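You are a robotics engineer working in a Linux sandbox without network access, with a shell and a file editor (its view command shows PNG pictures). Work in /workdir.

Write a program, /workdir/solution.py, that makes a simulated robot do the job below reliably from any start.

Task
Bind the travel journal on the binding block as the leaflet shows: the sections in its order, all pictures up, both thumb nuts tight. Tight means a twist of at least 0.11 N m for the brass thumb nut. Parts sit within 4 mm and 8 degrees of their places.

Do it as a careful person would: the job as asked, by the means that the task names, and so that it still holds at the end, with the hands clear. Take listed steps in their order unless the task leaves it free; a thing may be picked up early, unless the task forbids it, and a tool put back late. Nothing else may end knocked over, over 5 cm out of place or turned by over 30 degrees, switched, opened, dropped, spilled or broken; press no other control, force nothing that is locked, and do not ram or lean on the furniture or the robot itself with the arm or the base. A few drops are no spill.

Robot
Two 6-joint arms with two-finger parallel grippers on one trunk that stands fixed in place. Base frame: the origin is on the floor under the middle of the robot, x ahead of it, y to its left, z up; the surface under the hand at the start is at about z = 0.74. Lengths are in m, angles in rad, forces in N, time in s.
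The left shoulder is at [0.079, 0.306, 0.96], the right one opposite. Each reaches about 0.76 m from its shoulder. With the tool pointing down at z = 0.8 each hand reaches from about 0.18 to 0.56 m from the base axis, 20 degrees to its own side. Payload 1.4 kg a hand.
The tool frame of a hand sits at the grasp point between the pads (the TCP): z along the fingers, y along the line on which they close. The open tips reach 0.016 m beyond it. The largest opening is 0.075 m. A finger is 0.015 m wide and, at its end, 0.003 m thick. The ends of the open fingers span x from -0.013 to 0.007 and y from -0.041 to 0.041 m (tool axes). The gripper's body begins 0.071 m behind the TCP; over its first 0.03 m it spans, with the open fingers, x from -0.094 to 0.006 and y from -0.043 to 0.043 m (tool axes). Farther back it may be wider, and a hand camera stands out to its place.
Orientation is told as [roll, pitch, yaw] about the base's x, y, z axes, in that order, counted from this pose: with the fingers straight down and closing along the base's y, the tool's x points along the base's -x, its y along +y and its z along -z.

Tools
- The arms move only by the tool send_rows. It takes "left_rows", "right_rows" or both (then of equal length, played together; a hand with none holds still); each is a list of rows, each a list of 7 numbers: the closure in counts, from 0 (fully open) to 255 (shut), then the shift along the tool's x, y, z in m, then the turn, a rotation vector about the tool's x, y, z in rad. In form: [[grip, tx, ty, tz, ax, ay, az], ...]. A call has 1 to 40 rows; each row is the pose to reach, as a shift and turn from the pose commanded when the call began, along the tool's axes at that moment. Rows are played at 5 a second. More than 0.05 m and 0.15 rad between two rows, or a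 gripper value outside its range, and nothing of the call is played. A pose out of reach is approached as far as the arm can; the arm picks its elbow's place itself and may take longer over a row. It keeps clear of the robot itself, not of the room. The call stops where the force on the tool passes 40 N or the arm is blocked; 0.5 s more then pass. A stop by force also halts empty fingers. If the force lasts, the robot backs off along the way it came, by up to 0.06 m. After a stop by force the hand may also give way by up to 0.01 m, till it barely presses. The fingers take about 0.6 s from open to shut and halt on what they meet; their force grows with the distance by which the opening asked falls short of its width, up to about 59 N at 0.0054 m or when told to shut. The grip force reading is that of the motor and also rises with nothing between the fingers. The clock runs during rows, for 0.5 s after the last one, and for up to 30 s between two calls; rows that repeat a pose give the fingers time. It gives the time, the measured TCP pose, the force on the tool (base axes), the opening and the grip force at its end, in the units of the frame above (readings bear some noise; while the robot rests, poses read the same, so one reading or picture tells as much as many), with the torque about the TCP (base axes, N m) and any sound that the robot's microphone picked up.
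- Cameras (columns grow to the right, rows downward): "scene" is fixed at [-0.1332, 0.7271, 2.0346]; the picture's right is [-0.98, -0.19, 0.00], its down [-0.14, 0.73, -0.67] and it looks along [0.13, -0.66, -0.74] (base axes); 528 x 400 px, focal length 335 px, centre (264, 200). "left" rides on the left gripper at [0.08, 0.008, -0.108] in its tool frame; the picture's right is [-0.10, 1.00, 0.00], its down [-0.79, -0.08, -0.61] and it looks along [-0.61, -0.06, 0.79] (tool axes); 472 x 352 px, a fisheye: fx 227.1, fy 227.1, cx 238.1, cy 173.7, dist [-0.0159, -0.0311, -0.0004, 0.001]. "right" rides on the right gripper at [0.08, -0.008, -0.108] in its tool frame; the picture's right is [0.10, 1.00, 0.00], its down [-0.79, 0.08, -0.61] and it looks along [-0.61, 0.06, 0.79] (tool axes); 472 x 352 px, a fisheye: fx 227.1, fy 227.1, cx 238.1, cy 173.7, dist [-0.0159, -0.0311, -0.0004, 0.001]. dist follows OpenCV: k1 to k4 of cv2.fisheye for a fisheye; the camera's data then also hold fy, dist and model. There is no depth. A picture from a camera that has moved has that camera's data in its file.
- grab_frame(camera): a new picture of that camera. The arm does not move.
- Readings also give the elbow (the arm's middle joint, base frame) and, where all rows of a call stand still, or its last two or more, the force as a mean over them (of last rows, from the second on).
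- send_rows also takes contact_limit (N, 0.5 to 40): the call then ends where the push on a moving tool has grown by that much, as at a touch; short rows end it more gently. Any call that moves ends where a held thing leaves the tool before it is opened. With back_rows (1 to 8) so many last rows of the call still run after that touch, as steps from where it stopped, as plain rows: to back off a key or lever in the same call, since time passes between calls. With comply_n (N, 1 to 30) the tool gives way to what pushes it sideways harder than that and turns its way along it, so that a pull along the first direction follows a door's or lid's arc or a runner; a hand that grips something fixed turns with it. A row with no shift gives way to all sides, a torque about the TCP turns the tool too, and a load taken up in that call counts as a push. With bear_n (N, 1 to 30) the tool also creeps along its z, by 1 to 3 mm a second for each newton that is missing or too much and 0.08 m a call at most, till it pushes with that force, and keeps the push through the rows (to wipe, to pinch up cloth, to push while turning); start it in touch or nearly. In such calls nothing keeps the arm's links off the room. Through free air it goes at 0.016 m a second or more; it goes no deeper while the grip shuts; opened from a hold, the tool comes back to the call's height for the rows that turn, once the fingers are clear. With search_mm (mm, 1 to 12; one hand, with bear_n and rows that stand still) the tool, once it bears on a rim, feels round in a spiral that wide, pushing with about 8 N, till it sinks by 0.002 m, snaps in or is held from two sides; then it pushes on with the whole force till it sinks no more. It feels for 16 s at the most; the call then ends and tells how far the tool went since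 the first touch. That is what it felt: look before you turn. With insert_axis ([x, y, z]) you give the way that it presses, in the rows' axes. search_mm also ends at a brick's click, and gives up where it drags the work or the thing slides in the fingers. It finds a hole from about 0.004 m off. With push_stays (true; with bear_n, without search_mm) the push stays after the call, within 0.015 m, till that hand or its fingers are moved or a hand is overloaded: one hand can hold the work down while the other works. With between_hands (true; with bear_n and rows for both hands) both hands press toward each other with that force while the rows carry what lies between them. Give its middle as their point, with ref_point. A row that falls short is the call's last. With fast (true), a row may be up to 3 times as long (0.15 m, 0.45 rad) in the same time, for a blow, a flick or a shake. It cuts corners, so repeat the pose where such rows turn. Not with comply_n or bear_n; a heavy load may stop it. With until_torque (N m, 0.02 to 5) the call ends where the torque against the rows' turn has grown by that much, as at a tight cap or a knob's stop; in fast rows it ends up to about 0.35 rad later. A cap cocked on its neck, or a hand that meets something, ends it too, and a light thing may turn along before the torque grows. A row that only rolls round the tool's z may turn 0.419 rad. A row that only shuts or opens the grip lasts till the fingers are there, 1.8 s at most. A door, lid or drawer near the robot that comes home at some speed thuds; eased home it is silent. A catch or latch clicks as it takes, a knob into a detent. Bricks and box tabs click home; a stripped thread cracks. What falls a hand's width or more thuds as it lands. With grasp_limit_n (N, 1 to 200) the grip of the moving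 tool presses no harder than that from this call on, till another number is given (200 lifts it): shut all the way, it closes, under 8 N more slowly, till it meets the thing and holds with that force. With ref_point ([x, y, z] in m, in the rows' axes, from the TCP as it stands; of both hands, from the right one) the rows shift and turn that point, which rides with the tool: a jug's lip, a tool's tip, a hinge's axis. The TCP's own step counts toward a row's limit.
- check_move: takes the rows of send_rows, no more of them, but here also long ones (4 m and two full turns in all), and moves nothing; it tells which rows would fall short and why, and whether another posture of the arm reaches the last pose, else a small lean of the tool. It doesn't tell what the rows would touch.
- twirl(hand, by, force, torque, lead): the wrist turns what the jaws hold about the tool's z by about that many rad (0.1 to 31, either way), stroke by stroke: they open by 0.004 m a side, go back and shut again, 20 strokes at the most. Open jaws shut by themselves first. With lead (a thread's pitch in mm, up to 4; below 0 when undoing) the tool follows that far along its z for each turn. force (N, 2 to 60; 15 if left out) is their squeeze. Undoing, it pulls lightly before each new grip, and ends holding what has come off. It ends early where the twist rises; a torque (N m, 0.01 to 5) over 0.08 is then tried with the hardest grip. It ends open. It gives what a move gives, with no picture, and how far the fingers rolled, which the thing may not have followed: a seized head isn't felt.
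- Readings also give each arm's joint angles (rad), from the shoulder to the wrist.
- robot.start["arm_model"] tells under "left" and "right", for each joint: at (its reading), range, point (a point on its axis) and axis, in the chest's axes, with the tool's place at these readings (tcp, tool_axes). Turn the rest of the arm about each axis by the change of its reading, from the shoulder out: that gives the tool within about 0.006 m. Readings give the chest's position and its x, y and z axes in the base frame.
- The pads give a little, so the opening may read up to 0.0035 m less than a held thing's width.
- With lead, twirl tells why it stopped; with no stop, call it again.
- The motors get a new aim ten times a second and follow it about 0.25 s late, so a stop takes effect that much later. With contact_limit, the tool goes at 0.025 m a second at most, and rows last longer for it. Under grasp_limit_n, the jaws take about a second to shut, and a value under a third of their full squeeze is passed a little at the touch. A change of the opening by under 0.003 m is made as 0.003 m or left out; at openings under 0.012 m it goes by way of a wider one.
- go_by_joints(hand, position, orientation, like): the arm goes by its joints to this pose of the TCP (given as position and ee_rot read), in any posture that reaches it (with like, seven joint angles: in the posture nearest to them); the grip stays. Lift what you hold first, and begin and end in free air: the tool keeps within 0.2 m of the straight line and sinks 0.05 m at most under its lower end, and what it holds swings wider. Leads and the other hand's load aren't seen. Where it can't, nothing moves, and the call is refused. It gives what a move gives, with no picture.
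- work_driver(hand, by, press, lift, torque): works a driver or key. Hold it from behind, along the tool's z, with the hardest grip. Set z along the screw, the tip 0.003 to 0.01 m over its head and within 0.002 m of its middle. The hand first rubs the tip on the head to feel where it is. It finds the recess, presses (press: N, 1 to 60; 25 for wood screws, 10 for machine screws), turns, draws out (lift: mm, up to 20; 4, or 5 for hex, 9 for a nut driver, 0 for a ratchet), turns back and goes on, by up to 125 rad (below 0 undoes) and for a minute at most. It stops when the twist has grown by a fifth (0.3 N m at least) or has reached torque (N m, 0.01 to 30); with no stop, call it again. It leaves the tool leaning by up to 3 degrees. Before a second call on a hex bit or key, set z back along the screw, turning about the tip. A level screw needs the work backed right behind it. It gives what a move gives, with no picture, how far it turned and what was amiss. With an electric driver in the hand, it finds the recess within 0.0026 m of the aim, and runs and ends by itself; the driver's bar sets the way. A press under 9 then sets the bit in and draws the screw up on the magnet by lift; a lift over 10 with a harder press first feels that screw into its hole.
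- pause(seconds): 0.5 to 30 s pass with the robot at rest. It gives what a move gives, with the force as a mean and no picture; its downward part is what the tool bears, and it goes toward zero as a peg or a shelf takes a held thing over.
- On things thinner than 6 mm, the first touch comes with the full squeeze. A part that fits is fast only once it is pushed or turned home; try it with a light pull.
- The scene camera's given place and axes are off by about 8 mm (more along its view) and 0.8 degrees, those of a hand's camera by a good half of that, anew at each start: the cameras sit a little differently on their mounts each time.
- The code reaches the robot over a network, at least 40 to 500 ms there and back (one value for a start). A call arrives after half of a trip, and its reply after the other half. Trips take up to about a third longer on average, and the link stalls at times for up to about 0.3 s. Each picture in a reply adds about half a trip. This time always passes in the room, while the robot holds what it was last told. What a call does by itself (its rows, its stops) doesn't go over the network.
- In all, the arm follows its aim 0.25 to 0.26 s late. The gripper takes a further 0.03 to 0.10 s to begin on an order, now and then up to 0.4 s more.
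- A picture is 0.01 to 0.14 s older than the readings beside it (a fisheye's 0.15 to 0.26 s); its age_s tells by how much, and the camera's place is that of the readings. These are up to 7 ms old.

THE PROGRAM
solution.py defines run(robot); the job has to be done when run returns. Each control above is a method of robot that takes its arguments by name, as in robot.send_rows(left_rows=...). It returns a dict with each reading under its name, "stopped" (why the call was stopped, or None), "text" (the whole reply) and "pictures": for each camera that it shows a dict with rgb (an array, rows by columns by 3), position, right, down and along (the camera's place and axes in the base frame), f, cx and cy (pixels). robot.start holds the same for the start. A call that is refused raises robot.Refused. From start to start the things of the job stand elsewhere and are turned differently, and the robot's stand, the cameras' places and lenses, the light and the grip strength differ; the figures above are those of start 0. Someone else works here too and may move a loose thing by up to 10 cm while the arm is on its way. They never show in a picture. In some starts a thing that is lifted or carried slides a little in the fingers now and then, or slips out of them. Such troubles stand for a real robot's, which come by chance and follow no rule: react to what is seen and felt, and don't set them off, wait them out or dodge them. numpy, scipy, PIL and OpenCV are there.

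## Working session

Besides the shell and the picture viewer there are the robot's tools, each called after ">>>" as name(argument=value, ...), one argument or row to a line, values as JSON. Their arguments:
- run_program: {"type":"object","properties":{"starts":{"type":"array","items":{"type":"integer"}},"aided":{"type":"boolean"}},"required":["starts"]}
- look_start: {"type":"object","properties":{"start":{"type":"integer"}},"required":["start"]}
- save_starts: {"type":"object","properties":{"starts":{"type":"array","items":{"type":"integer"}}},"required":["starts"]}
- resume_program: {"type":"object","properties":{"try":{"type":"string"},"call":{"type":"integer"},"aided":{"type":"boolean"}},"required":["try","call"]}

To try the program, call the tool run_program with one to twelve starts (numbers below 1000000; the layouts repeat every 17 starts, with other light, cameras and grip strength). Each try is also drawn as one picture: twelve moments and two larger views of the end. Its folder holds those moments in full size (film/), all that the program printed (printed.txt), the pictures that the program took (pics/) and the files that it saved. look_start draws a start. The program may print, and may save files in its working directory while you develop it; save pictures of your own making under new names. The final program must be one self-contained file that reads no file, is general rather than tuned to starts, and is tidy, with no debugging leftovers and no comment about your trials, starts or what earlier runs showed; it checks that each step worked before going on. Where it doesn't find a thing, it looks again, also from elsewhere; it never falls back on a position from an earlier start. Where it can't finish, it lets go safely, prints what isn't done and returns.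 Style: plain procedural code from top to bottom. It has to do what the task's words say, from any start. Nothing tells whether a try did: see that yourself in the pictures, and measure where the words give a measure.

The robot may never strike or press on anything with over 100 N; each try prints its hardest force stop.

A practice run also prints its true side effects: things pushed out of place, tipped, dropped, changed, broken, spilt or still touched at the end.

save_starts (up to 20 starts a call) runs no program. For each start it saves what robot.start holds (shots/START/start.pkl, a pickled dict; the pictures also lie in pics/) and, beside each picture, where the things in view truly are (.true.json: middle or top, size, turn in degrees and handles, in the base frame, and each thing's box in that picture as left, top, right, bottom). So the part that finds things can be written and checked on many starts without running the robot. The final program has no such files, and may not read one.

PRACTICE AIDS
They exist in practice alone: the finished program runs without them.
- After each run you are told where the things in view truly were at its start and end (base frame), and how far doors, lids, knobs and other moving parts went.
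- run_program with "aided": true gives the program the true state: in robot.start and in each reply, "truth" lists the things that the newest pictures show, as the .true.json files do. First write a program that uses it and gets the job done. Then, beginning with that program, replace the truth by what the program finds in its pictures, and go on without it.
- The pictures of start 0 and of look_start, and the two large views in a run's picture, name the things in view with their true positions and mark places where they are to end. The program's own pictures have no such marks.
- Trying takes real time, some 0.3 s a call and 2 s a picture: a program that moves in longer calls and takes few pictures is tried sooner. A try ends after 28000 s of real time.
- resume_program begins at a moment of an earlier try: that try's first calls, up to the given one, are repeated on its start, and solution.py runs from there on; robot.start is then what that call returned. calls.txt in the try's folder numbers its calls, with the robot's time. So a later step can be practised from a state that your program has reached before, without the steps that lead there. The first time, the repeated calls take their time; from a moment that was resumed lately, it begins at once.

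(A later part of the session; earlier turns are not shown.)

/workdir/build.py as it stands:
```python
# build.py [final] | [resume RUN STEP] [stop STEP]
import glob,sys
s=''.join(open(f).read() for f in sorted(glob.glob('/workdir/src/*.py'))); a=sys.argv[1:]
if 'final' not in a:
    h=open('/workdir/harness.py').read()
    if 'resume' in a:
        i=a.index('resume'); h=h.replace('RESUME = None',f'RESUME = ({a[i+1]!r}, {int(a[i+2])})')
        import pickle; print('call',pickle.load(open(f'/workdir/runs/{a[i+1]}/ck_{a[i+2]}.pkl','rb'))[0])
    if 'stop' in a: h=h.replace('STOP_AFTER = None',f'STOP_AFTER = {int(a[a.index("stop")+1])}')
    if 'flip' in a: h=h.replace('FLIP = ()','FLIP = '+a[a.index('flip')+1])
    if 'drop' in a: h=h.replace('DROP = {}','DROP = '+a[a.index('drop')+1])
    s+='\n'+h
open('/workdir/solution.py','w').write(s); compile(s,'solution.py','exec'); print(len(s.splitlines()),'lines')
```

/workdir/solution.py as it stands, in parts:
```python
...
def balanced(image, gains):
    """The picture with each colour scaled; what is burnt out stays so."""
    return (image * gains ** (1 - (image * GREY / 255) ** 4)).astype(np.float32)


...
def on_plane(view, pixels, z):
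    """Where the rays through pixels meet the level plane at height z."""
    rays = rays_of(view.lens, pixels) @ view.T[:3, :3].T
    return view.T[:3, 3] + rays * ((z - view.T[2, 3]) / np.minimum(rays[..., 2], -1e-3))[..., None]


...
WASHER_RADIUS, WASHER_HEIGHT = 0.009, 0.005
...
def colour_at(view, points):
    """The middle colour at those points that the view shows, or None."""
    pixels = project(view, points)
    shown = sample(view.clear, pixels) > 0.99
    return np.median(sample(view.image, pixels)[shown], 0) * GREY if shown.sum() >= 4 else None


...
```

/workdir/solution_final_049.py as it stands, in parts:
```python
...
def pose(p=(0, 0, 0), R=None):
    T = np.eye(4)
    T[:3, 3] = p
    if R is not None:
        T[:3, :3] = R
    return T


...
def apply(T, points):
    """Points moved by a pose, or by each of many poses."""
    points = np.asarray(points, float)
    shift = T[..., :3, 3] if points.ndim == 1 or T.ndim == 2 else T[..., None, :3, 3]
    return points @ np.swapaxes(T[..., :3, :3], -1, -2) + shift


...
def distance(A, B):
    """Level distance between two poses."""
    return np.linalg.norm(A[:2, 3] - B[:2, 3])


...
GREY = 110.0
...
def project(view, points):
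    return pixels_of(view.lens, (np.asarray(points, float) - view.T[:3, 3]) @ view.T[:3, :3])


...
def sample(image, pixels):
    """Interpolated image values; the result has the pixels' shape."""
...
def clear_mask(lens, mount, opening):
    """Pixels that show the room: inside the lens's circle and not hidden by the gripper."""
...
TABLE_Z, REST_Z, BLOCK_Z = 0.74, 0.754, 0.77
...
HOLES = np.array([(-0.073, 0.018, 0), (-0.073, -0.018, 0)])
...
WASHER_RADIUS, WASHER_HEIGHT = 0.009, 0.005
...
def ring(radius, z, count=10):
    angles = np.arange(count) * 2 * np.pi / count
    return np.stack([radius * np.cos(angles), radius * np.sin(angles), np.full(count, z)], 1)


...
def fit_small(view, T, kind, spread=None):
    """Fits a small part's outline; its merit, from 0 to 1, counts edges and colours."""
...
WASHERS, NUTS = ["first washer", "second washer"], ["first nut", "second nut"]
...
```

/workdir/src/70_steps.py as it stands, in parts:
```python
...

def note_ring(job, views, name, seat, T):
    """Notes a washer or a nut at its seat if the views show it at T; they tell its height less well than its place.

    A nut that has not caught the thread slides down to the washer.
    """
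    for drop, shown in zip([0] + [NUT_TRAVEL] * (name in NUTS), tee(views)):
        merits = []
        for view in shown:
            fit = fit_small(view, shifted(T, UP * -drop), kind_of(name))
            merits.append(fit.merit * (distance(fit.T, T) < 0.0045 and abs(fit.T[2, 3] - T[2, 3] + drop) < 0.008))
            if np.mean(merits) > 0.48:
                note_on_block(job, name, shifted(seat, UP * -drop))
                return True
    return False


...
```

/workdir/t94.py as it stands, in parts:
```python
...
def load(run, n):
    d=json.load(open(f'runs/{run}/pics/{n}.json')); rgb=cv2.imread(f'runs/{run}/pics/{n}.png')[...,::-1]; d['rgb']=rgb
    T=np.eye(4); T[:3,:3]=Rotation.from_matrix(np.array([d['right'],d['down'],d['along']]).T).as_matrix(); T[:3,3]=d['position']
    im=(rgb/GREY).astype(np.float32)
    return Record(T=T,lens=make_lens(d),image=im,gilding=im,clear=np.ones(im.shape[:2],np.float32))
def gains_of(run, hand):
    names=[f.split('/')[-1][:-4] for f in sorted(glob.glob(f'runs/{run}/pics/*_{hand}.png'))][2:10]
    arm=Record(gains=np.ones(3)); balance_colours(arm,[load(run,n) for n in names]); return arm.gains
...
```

```bash
cd /workdir && sed -n 120,200p harness.py; grep -n -A14 "put_washer" runs/043_start113/trace.txt | grep -n "put_washer\|fit_small" | head -3; awk '/put_washer/{w=1} /put_nut/{w=0} w' runs/043_start113/trace.txt | grep "fit_small\|!!\|put_washer" | head -30; python - <<'E'
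import pickle,sys
sys.path.insert(0,'.')
import solution_final_049 as S
sys.modules['solution']=S
try:
    d=pickle.load(open('runs/043_start113/dev.pkl','rb')); print(type(d), d.keys() if isinstance(d,dict) else len(d))
except Exception as e: print('ERR',e)
E
cat dev.py | head -40
```

```text
_look = look


def look(job, arm):
    v = _look(job, arm); r = job.robot
    r.views.append(dict(n=r.n, tag=sys._getframe(1).f_code.co_name + ':' + r.tag, hand=arm.hand, q=v.q, T=v.T.copy(),
                        rgb=np.round(v.image * GREY).astype(np.uint8), opening=arm.opening, mount=arm.mount, lens=arm.lens, truth=r.truth,
                        held=None if arm.held is None else (arm.held.name, arm.held.T.copy()), things={k: t.T.copy() for k, t in job.things.items()}))
    return v


def checkpoint(job, name):
    r = job.robot; job.robot = None
    pickle.dump((r.n, job), open(f'ck_{name}.pkl', 'wb')); job.robot = r
    say(f'## checkpoint {name}')


_persist = persist
STEP = Record(k=0)


def persist(job, step, *arguments):
    TR.job = job
    if STOP_AFTER is not None: job.twists = dict.fromkeys(NUTS, 0.0)
    job.robot.tag = arguments[0] if arguments else ''
    if RESUME and STEP.k <= RESUME[1]:
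        if STEP.k == RESUME[1]:
            n, old = pickle.load(open(f'/workdir/runs/{RESUME[0]}/ck_{RESUME[1]}.pkl', 'rb'))
            vars(old).setdefault("twists", {}); vars(old).setdefault("upper_ends", {}); vars(old).setdefault("time", job.robot.t); old.robot = job.robot; old.robot.n = n; vars(job).update(vars(old))
        elif STEP.k == 0:
            job.order = pickle.load(open(f'/workdir/runs/{RESUME[0]}/ck_0.pkl', 'rb'))[1].order
        STEP.k += 1
        return
    if STOP_AFTER is not None and STEP.k > STOP_AFTER: return
    if step is put_nut and arguments[0] in FLIP: job.upper_ends[arguments[0]] = -UP
    _persist(job, step, *arguments)
    if step in (put_nut, tighten): say('## nuts ' + str([(t['centre'], t['tilt']) for t in job.robot.truth or [] if 'nut' in t['name']]))
    checkpoint(job, STEP.k); STEP.k += 1


_run = run
if RESUME:
    new_job = lambda robot: Record(robot=robot, time=0)


def run(robot):
    TR.file = open('trace.txt', 'w'); TR.robot = Spy(robot); STEP.k = 0; TR.depth = 0; DROPPED.clear()
    try:
        _run(TR.robot)
    except Exception:
        say(traceback.format_exc()); print(traceback.format_exc()[-600:])
    finally:
        pickle.dump(dict(views=TR.robot.views, log=TR.robot.log), open('dev.pkl', 'wb')); checkpoint(TR.job, 'end')
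        text = open('trace.txt').read()
        print(f'calls {TR.robot.n} t {TR.robot.t:.0f} pictures {len(TR.robot.views)} mishaps {text.count("!!")}')


_line_up = line_up


def line_up(job, arm, T, point, within):
    kind = kind_of(arm.held.name); key = 'over ' + arm.held.name
    DROPPED[key] = DROPPED.get(key, 0) + 1
    if DROPPED[key] in DROP.get('over ' + kind, ()):
        chance = np.random.default_rng(int(job.robot.t * 10)); name = arm.held.name
        lift(job, arm, chance.uniform(0.003, 0.02))
        move(job, arm, within_reach(arm, tool_of(arm) @ pose(R=turn((0, chance.choice((-1, 1)) * 0.3 * (kind == 'bar'), 0)))), speed=0.05)
        arm.gap = min(arm.held.grasp.width + 0.008, FULL_OPENING)
        try:
            move(job, arm, within_reach(arm, shifted(tool_of(arm), np.r_[chance.normal(size=2) * 0.012, 0.05])), speed=0.12)
        except RuntimeError:
            set_grip(job, arm, arm.gap, rows=4)
        say('## forced drop of ' + name)
        raise RuntimeError('forced drop')
    return _line_up(job, arm, T, point, within)
1:396: 412   1059 put_washer first washer [-73.  18.   0.]
3:398- 416   1070   fit_small  -> fit s1.00 v1.00 m1.00 <423.8 -316.9 754.9 y0.0 l0.0>
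4:399- 418   1078   fit_small  -> fit s1.00 v1.00 m1.00 <421.8 -316.1 757.0 y0.0 l0.0>
 412   1059 put_washer first washer [-73.  18.   0.]
 416   1070   fit_small  -> fit s1.00 v1.00 m1.00 <423.8 -316.9 754.9 y0.0 l0.0>
 418   1078   fit_small  -> fit s1.00 v1.00 m1.00 <421.8 -316.1 757.0 y0.0 l0.0>
 420   1086   fit_small  -> fit s0.97 v1.00 m0.97 <424.2 -315.2 757.8 y0.5 l0.0>
 434   1116  fit_small  -> fit s0.79 v1.00 m0.67 <347.4 17.4 814.3 y97.9 l0.0>
 434   1116 put_washer second washer [-73. -18.   0.]
 437   1123   fit_small  -> fit s1.00 v1.00 m1.00 <473.8 -307.4 755.2 y0.0 l0.0>
 439   1131   fit_small  -> fit s1.00 v1.00 m1.00 <472.2 -310.2 756.6 y-0.0 l0.0>
 441   1140   fit_small  -> fit s0.42 v1.00 m0.42 <473.5 -309.0 750.5 y-0.0 l0.0>
 456   1172  fit_small  -> fit s0.24 v1.00 m0.00 <384.2 21.7 811.3 y97.9 l0.0>
 460   1184  fit_small  -> fit s0.39 v1.00 m0.00 <385.0 21.3 811.0 y97.9 l0.0>
 463   1195  fit_small  -> fit s0.30 v1.00 m0.00 <384.3 24.2 811.1 y97.9 l0.0>
 463   1195  !! put_washer: the second washer is not on its post
 465   1199 put_washer second washer [-73. -18.   0.]
 467   1202   fit_small  -> fit s0.22 v0.55 m0.00 <382.1 21.3 822.0 y44.9 l0.2>
 470   1212   fit_small  -> fit s0.94 v1.00 m0.94 <368.7 41.3 810.7 y0.0 l0.0>
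 472   1217   fit_small  -> fit s1.00 v1.00 m1.00 <368.2 39.8 809.7 y-0.0 l0.1>
 474   1224   fit_small  -> fit s0.97 v1.00 m0.97 <368.2 40.5 811.4 y0.0 l0.0>
 491   1256  fit_small  -> fit s0.79 v1.00 m0.63 <383.4 23.4 812.5 y97.9 l0.0>
<class 'dict'> dict_keys(['views', 'log'])
import numpy as np, pickle
from kin import *
class Log:
    def __init__(s,robot):
        s.r=robot; s.start=robot.start; s.Refused=robot.Refused; s.log=[('start',{},robot.start)]
    def __getattr__(s,n):
        f=getattr(s.r,n)
        def g(**k):
            r=f(**k); s.log.append((n,k,r)); return r
        return g
    def note(s,n,**k): s.log.append((n,k,None))
    def save(s): pickle.dump(s.log,open('log.pkl','wb'))
def pose(r,h): return np.array(r[h+'_position']), rpy(*r[h+'_ee_rot'])
CMD={};ARM={};Q={}
def init(robot):
    for h in ('left','right'):
        CMD[h]=pose(robot.start,h); ARM[h]=Arm(robot.start,h); Q[h]=np.array(robot.start[h+'_joint angles'])[J]
def move(robot,h,p,R,grip=0,step=0.03,hold=2,verbose=True,**kw):
    p=np.array(p,float)
    q,e=ARM[h].ik(p,R,Q[h])
    if e>1e-4 or q[2]<0.3: print('UNREACHABLE',p,e,q); return None
    Q[h]=q
    p0,Rc=CMD[h]
    d=Rc.T@(p-p0); w=Rot.from_matrix(Rc.T@R).as_rotvec()
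    n=int(max(1,np.ceil(np.linalg.norm(d)/step),np.ceil(np.linalg.norm(w)/0.12)))
    rows=[[grip,*(d*k/n),*(w*k/n)] for k in range(1,n+1)]
    rows+= [rows[-1]]*hold
    r=robot.send_rows(**{h+'_rows':[[float(x) for x in q] for q in rows]},**kw)
    CMD[h]=(p,R); robot.note('cmd',h=h,p=p,R=R,q=q)
    pm,Rm=pose(r,h)
    qm,_=ARM[h].ik(pm,Rm,q)
    if verbose: print(h,'t',r['time'],'err mm',np.round((pm-p)*1e3,1),'dq mrad',np.round((qm-q)*1e3,1),'F',r.get(h+'_mean force'),r['stopped'] or '')
    return r
```

```bash
cd /workdir && cat > t95.py <<'E'
import pickle, sys, glob, numpy as np
import solution_final_049 as S
sys.modules['solution']=S
from solution_final_049 import *
class U(pickle.Unpickler):
    def find_class(s,m,n):
        try: return super().find_class(m,n)
        except Exception: return getattr(S,n)
rows=[]
for d in sorted(glob.glob('runs/04[34]_*')):
    try: V=U(open(d+'/dev.pkl','rb')).load()['views']
    except Exception as e: print(d,e); continue
    for v in V:
        fn,tag=v['tag'].split(':')
        if v['held'] or tag not in ('front',)+tuple(WASHERS) or 'front' not in v['things'] or 'block' not in v['things']: continue
        B=v['things']['block']
        if distance(v['things']['front'],B)>0.06 or v['things']['front'][2,3]<0.8: continue
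        im=(v['rgb']/GREY).astype(np.float32)
        view=Record(T=v['T'],lens=v['lens'],image=im,clear=clear_mask(v['lens'],v['mount'],v['opening']))
        for k,hole in enumerate(HOLES):
            T=B@pose(hole+(0,0,0.811-BLOCK_Z))
            if np.linalg.norm(T[:3,3]-view.T[:3,3])>0.26: continue
            tr=[t for t in v['truth'] or []]
            w=v['things'].get(WASHERS[k]); on=w is not None and distance(w,T)<0.025 and fn=='checking_views' or (w is not None and distance(w,T)<0.004)
            rows.append((d[5:],v['n'],k,bool(on),view,T))
pickle.dump(rows,open('/tmp/wash.pkl','wb')); print(len(rows),sum(r[3] for r in rows))
def hue(view,T,r,z):
    p=project(view,apply(T,ring(r,z,16))); c=sample(view.image,p)[sample(view.clear,p)>0.99]
    return c[:,1]/(c[:,0]+0.02) if len(c)>3 else np.array([np.nan])
out=[]
for name,n,k,on,view,T in rows:
    f=fit_small(view,T,'washer')
    if f.seen<0.8: continue
    ok=distance(f.T,T)<0.0045
    out.append((on,f.support*ok,f.merit*ok,np.median(hue(view,f.T,0.69*WASHER_RADIUS,0.0015)),np.percentile(hue(view,f.T,1.5*WASHER_RADIUS,-0.0015),25),name,n,k))
for on in (True,False):
    a=np.array([o[1:5] for o in out if o[0]==on]); print(on,len(a))
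    for j,l in enumerate(('support','merit','g/r in','g/r out')): print('  ',l,np.round(np.nanpercentile(a[:,j],(0,5,25,50,75,95,100)),2))
    print('   diff',np.round(np.nanpercentile(a[:,2]-a[:,3],(0,5,25,50,75,95,100)),2))
print([ (o[5],o[6],o[7],round(o[1],2),round(o[2],2),round(o[3],2),round(o[4],2)) for o in out if not o[0] and o[1]>0.5])
print([ (o[5],o[6],o[7],round(o[1],2),round(o[2],2),round(o[3],2),round(o[4],2)) for o in out if o[0] and o[2]<0.5])
E
time python t95.py
```

```text
runs/044_start120 [Errno 2] No such file or directory: 'runs/044_start120/dev.pkl'
171 83Traceback (most recent call last):
  File "/workdir/t95.py", line 32, in <module>
    f=fit_small(view,T,'washer')
  File "/workdir/solution_final_049.py", line 1181, in fit_small
    for shown in [view] + [gilded(view)] * (kind == "bar" and bool(lean_of(T) > 0.25)):
                           ~~~~~~^^^^^^
  File "/workdir/solution_final_049.py", line 1070, in gilded
    return Record(**{**vars(view), "image": view.gilding})
                                            ^^^^^^^^^^^^
AttributeError: 'types.SimpleNamespace' object has no attribute 'gilding'

real	0m6.568s
user	0m1.733s
sys	0m1.411s
```

```bash
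cd /workdir && sed -i 's/image=im,clear/image=im,gilding=None,clear/' t95.py && time python t95.py
```

```text
runs/044_start120 [Errno 2] No such file or directory: 'runs/044_start120/dev.pkl'
171 83
True 74
   support [0.24 0.34 0.82 0.85 0.88 0.94 1.  ]
   merit [0.   0.15 0.69 0.77 0.85 0.91 1.  ]
   g/r in [0.53 0.67 0.74 0.76 0.79 0.81 0.84]
   g/r out [0.45 0.49 0.53 0.55 0.57 0.61 0.63]
   diff [-0.01  0.09  0.18  0.22  0.24  0.28  0.31]
False 56
   support [0.18 0.21 0.27 0.36 0.43 0.58 0.67]
   merit [0.   0.   0.   0.02 0.18 0.41 0.48]
   g/r in [0.51 0.52 0.6  0.65 0.69 0.72 0.75]
   g/r out [0.5  0.52 0.54 0.6  0.66 0.69 0.72]
   diff [-0.02 -0.    0.01  0.02  0.04  0.12  0.18]
[('043_start104', 470, 1, np.float64(0.67), np.float64(0.09), np.float32(0.69), np.float32(0.54)), ('043_start106', 560, 1, np.float64(0.52), np.float64(0.41), np.float32(0.7), np.float32(0.68)), ('044_start114', 348, 1, np.float64(0.64), np.float64(0.0), np.float32(0.53), np.float32(0.51)), ('044_start121', 413, 0, np.float64(0.58), np.float64(0.48), np.float32(0.73), np.float32(0.72)), ('044_start121', 447, 1, np.float64(0.58), np.float64(0.48), np.float32(0.68), np.float32(0.56))]
[('043_start104', 470, 0, np.float64(0.3), np.float64(0.22), np.float32(0.77), np.float32(0.54)), ('043_start113', 456, 1, np.float64(0.27), np.float64(0.0), np.float32(0.59), np.float32(0.6)), ('043_start113', 460, 1, np.float64(0.36), np.float64(0.0), np.float32(0.59), np.float32(0.56)), ('043_start113', 463, 1, np.float64(0.24), np.float64(0.0), np.float32(0.53), np.float32(0.53)), ('043_start113', 467, 1, np.float64(0.3), np.float64(0.0), np.float32(0.55), np.float32(0.55))]
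real	0m3.358s
user	0m2.173s
sys	0m1.078s
```

```bash
cd /workdir && cp -r src src_bak_049 && sed -n '/^def colour_at/,/^def has_paint/p' solution.py && python - <<'E'
p='src/70_steps.py'; s=open(p).read()
s=s.replace('''def note_ring(job, views, name, seat, T):''','''def stands_out(view, fit):
    """Whether a washer on the front cover has a clear outline and is yellower than the cover, however red the light."""
    inner, outer = (colour_at(view, apply(fit.T, ring(size * WASHER_RADIUS, 0.001))) for size in (0.69, 1.3))
    return (fit.support > 0.7 and fit.seen > 0.8 and inner is not None and outer is not None
            and inner[1] / inner[0] - outer[1] / outer[0] > 0.08)


def note_ring(job, views, name, seat, T):''',1)
old='''            merits.append(fit.merit * (distance(fit.T, T) < 0.0045'''
new='''            merit = fit.support if name in WASHERS and stands_out(view, fit) else fit.merit
            merits.append(merit * (distance(fit.T, T) < 0.0045'''
assert old in s
open(p,'w').write(s.replace(old,new,1))
E
python build.py final && cp solution.py cand.py && python lint.py solution.py && diff solution_final_049.py solution.py; cat > t96.py <<'E'
import pickle, numpy as np
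from cand import *
import t94
rows=pickle.load(open('/tmp/wash.pkl','rb'))
for red in (1.0,1.08,1.15):
    res={True:[],False:[]}
    for name,n,k,on,view,T in rows:
        if name=='043_start113' and 450<n<470 and k==1: on=False
        v=Record(**{**vars(view),'image':np.minimum(view.image*np.float32([red,1,1]),255/GREY)})
        f=fit_small(v,T,'washer')
        if f.seen<0.8: continue
        ok=distance(f.T,T)<0.0045 and abs(f.T[2,3]-T[2,3])<0.008
        res[on].append((ok and f.merit>0.48, ok and (f.support if stands_out(v,f) else f.merit)>0.48))
    print('red x',red,{('washer on' if on else 'bare post'):(len(r),'old/new accepted',np.sum(r,0).tolist()) for on,r in res.items()})
run='049_start134'; g=t94.gains_of(run,'left')
for n,px in (('458_left',(241,141)),('461_left',(240,131)),('463_left',(238,132)),('467_left',(240,127)),('470_left',(239,125)),('480_left',(237,125)),('626_left',(238,125)),('452_left',(240,130))):
    v=t94.load(run,n); v.image=balanced(v.image,g)
    f=max((fit_small(v,pose(on_plane(v,np.array(px),z)),'washer') for z in (0.805,0.811,0.817)),key=lambda f:f.support)
    print(n,'support %.2f merit %.2f'%(f.support,f.merit),stands_out(v,f))
E
python t96.py
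```

```text
def colour_at(view, points):
    """The middle colour at those points that the view shows, or None."""
    pixels = project(view, points)
    shown = sample(view.clear, pixels) > 0.99
    return np.median(sample(view.image, pixels)[shown], 0) * GREY if shown.sum() >= 4 else None


def has_paint(view, T, name):
3014 lines
dups []
3014 lines; longest 120 over 130: 0 over 120: 0
['print("The journal is bound. The nuts took %.2f and %.2f N m, as read."', 'print("Stopped, as %s. Not done: %s." % (error, "; ".join(step[0] for step in steps)))', 'print("The hands are not clear, as %s." % error)']
2731a2732,2738
> def stands_out(view, fit):
>     """Whether a washer on the front cover has a clear outline and is yellower than the cover, however red the light."""
>     inner, outer = (colour_at(view, apply(fit.T, ring(size * WASHER_RADIUS, 0.001))) for size in (0.69, 1.3))
>     return (fit.support > 0.7 and fit.seen > 0.8 and inner is not None and outer is not None
>             and inner[1] / inner[0] - outer[1] / outer[0] > 0.08)
> 
> 
2741c2748,2749
<             merits.append(fit.merit * (distance(fit.T, T) < 0.0045 and abs(fit.T[2, 3] - T[2, 3] + drop) < 0.008))
---
>             merit = fit.support if name in WASHERS and stands_out(view, fit) else fit.merit
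>             merits.append(merit * (distance(fit.T, T) < 0.0045 and abs(fit.T[2, 3] - T[2, 3] + drop) < 0.008))
red x 1.0 {'washer on': (70, 'old/new accepted', [69, 69]), 'bare post': (60, 'old/new accepted', [0, 0])}
red x 1.08 {'washer on': (70, 'old/new accepted', [57, 63]), 'bare post': (60, 'old/new accepted', [0, 0])}
red x 1.15 {'washer on': (70, 'old/new accepted', [23, 59]), 'bare post': (60, 'old/new accepted', [0, 0])}
458_left support 0.82 merit 0.29 False
461_left support 0.73 merit 0.28 True
463_left support 0.85 merit 0.55 False
467_left support 0.76 merit 0.28 True
470_left support 0.76 merit 0.20 True
480_left support 0.76 merit 0.39 True
626_left support 0.76 merit 0.06 True
452_left support 0.30 merit 0.03 False
```

```bash
cd /workdir && cat > t97.py <<'E'
import pickle, numpy as np
from cand import *
import t94
def hue(view,T,r,z):
    c=colour_at(view,apply(T,ring(r*WASHER_RADIUS,z))); return np.nan if c is None else c[1]/c[0]
def low(view,T,r,z):
    c=sample(view.image,project(view,apply(T,ring(r*WASHER_RADIUS,z,16)))); return np.percentile(c[:,1]/(c[:,0]+0.02),25)
run='049_start134'; g=t94.gains_of(run,'left')
for n,px in (('458_left',(241,141)),('461_left',(240,131)),('463_left',(238,132)),('467_left',(240,127)),('470_left',(239,125)),('480_left',(237,125)),('626_left',(238,125))):
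    v=t94.load(run,n); v.image=balanced(v.image,g)
    f=max((fit_small(v,pose(on_plane(v,np.array(px),z)),'washer') for z in (0.805,0.811,0.817)),key=lambda f:f.support)
    print(n,'in %.3f'%hue(v,f.T,.69,.001),'out',np.round([hue(v,f.T,1.3,.001),hue(v,f.T,1.3,-.0015),hue(v,f.T,1.5,-.0015),low(v,f.T,1.3,.001),low(v,f.T,1.5,-.0015)],3))
rows=pickle.load(open('/tmp/wash.pkl','rb')); R={True:[],False:[]}
for name,n,k,on,v,T in rows:
    if name=='043_start113' and 450<n<470 and k==1: on=False
    f=fit_small(v,T,'washer')
    if f.seen<0.8 or distance(f.T,T)>0.0045: continue
    i=hue(v,f.T,.69,.001); R[on].append((f.support,i-hue(v,f.T,1.3,.001),i-low(v,f.T,1.3,.001),i-low(v,f.T,1.5,-.0015)))
for on,a in R.items(): print(on,len(a)); print(np.round(np.nanpercentile(a,(0,5,50,95,100),axis=0).T,2))
E
python t97.py
```

```text
458_left in 0.681 out [0.614 0.545 0.59  0.523 0.512]
461_left in 0.668 out [0.548 0.55  0.577 0.51  0.492]
463_left in 0.708 out [0.641 0.616 0.638 0.566 0.485]
467_left in 0.682 out [0.585 0.566 0.521 0.546 0.505]
470_left in 0.678 out [0.554 0.556 0.56  0.514 0.508]
480_left in 0.695 out [0.55  0.52  0.547 0.531 0.487]
626_left in 0.663 out [0.539 0.547 0.547 0.52  0.501]
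True 70
[[ 0.3   0.72  0.86  0.94  1.  ]
 [-0.02  0.03  0.16  0.24  0.27]
 [ 0.11  0.15  0.23  0.28  0.3 ]
 [ 0.13  0.15  0.23  0.29  0.32]]
False 60
[[ 0.18  0.21  0.36  0.58  0.67]
 [-0.39 -0.22 -0.01  0.03  0.09]
 [-0.01  0.    0.03  0.09  0.14]
 [-0.01  0.01  0.04  0.1   0.13]]
```

```bash
cd /workdir && python - <<'E'
p='src/70_steps.py'; s=open(p).read()
a=s.index('    inner, outer = (colour_at(view, apply(fit.T, ring(size * WASHER_RADIUS, 0.001)))'); b=s.index('\n\ndef note_ring')
s=s[:a]+'''    rings = [ring(0.69 * WASHER_RADIUS, WASHER_HEIGHT / 2, 16), ring(1.5 * WASHER_RADIUS, -WASHER_HEIGHT / 2, 16)]
    colours = sample(view.image, project(view, apply(fit.T, np.vstack(rings))))
    face, around = np.split(colours[:, 1] / (colours[:, 0] + 0.02), 2)
    return fit.support > 0.7 and fit.seen > 0.8 and np.median(face) - np.percentile(around, 25) > 0.1
'''+s[b:]
open(p,'w').write(s)
E
python build.py final && cp solution.py cand.py && python lint.py solution.py && diff solution_final_049.py solution.py; python t96.py; md5sum solution.py
```

```text
3015 lines
dups []
3015 lines; longest 120 over 130: 0 over 120: 0
['print("The journal is bound. The nuts took %.2f and %.2f N m, as read."', 'print("Stopped, as %s. Not done: %s." % (error, "; ".join(step[0] for step in steps)))', 'print("The hands are not clear, as %s." % error)']
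2731a2732,2739
> def stands_out(view, fit):
>     """Whether a washer on the front cover has a clear outline and is yellower than the cover, however red the light."""
>     rings = [ring(0.69 * WASHER_RADIUS, WASHER_HEIGHT / 2, 16), ring(1.5 * WASHER_RADIUS, -WASHER_HEIGHT / 2, 16)]
>     colours = sample(view.image, project(view, apply(fit.T, np.vstack(rings))))
>     face, around = np.split(colours[:, 1] / (colours[:, 0] + 0.02), 2)
>     return fit.support > 0.7 and fit.seen > 0.8 and np.median(face) - np.percentile(around, 25) > 0.1
> 
> 
2741c2749,2750
<             merits.append(fit.merit * (distance(fit.T, T) < 0.0045 and abs(fit.T[2, 3] - T[2, 3] + drop) < 0.008))
---
>             merit = fit.support if name in WASHERS and stands_out(view, fit) else fit.merit
>             merits.append(merit * (distance(fit.T, T) < 0.0045 and abs(fit.T[2, 3] - T[2, 3] + drop) < 0.008))
red x 1.0 {'washer on': (70, 'old/new accepted', [69, 69]), 'bare post': (60, 'old/new accepted', [0, 0])}
red x 1.08 {'washer on': (70, 'old/new accepted', [57, 67]), 'bare post': (60, 'old/new accepted', [0, 0])}
red x 1.15 {'washer on': (70, 'old/new accepted', [23, 66]), 'bare post': (60, 'old/new accepted', [0, 0])}
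458_left support 0.82 merit 0.29 True
461_left support 0.73 merit 0.28 True
463_left support 0.85 merit 0.55 True
467_left support 0.76 merit 0.28 True
470_left support 0.76 merit 0.20 True
480_left support 0.76 merit 0.39 True
626_left support 0.76 merit 0.06 True
452_left support 0.30 merit 0.03 False
55a60d4b44fb1a4ece2f4f604a0dad23  solution.py
```

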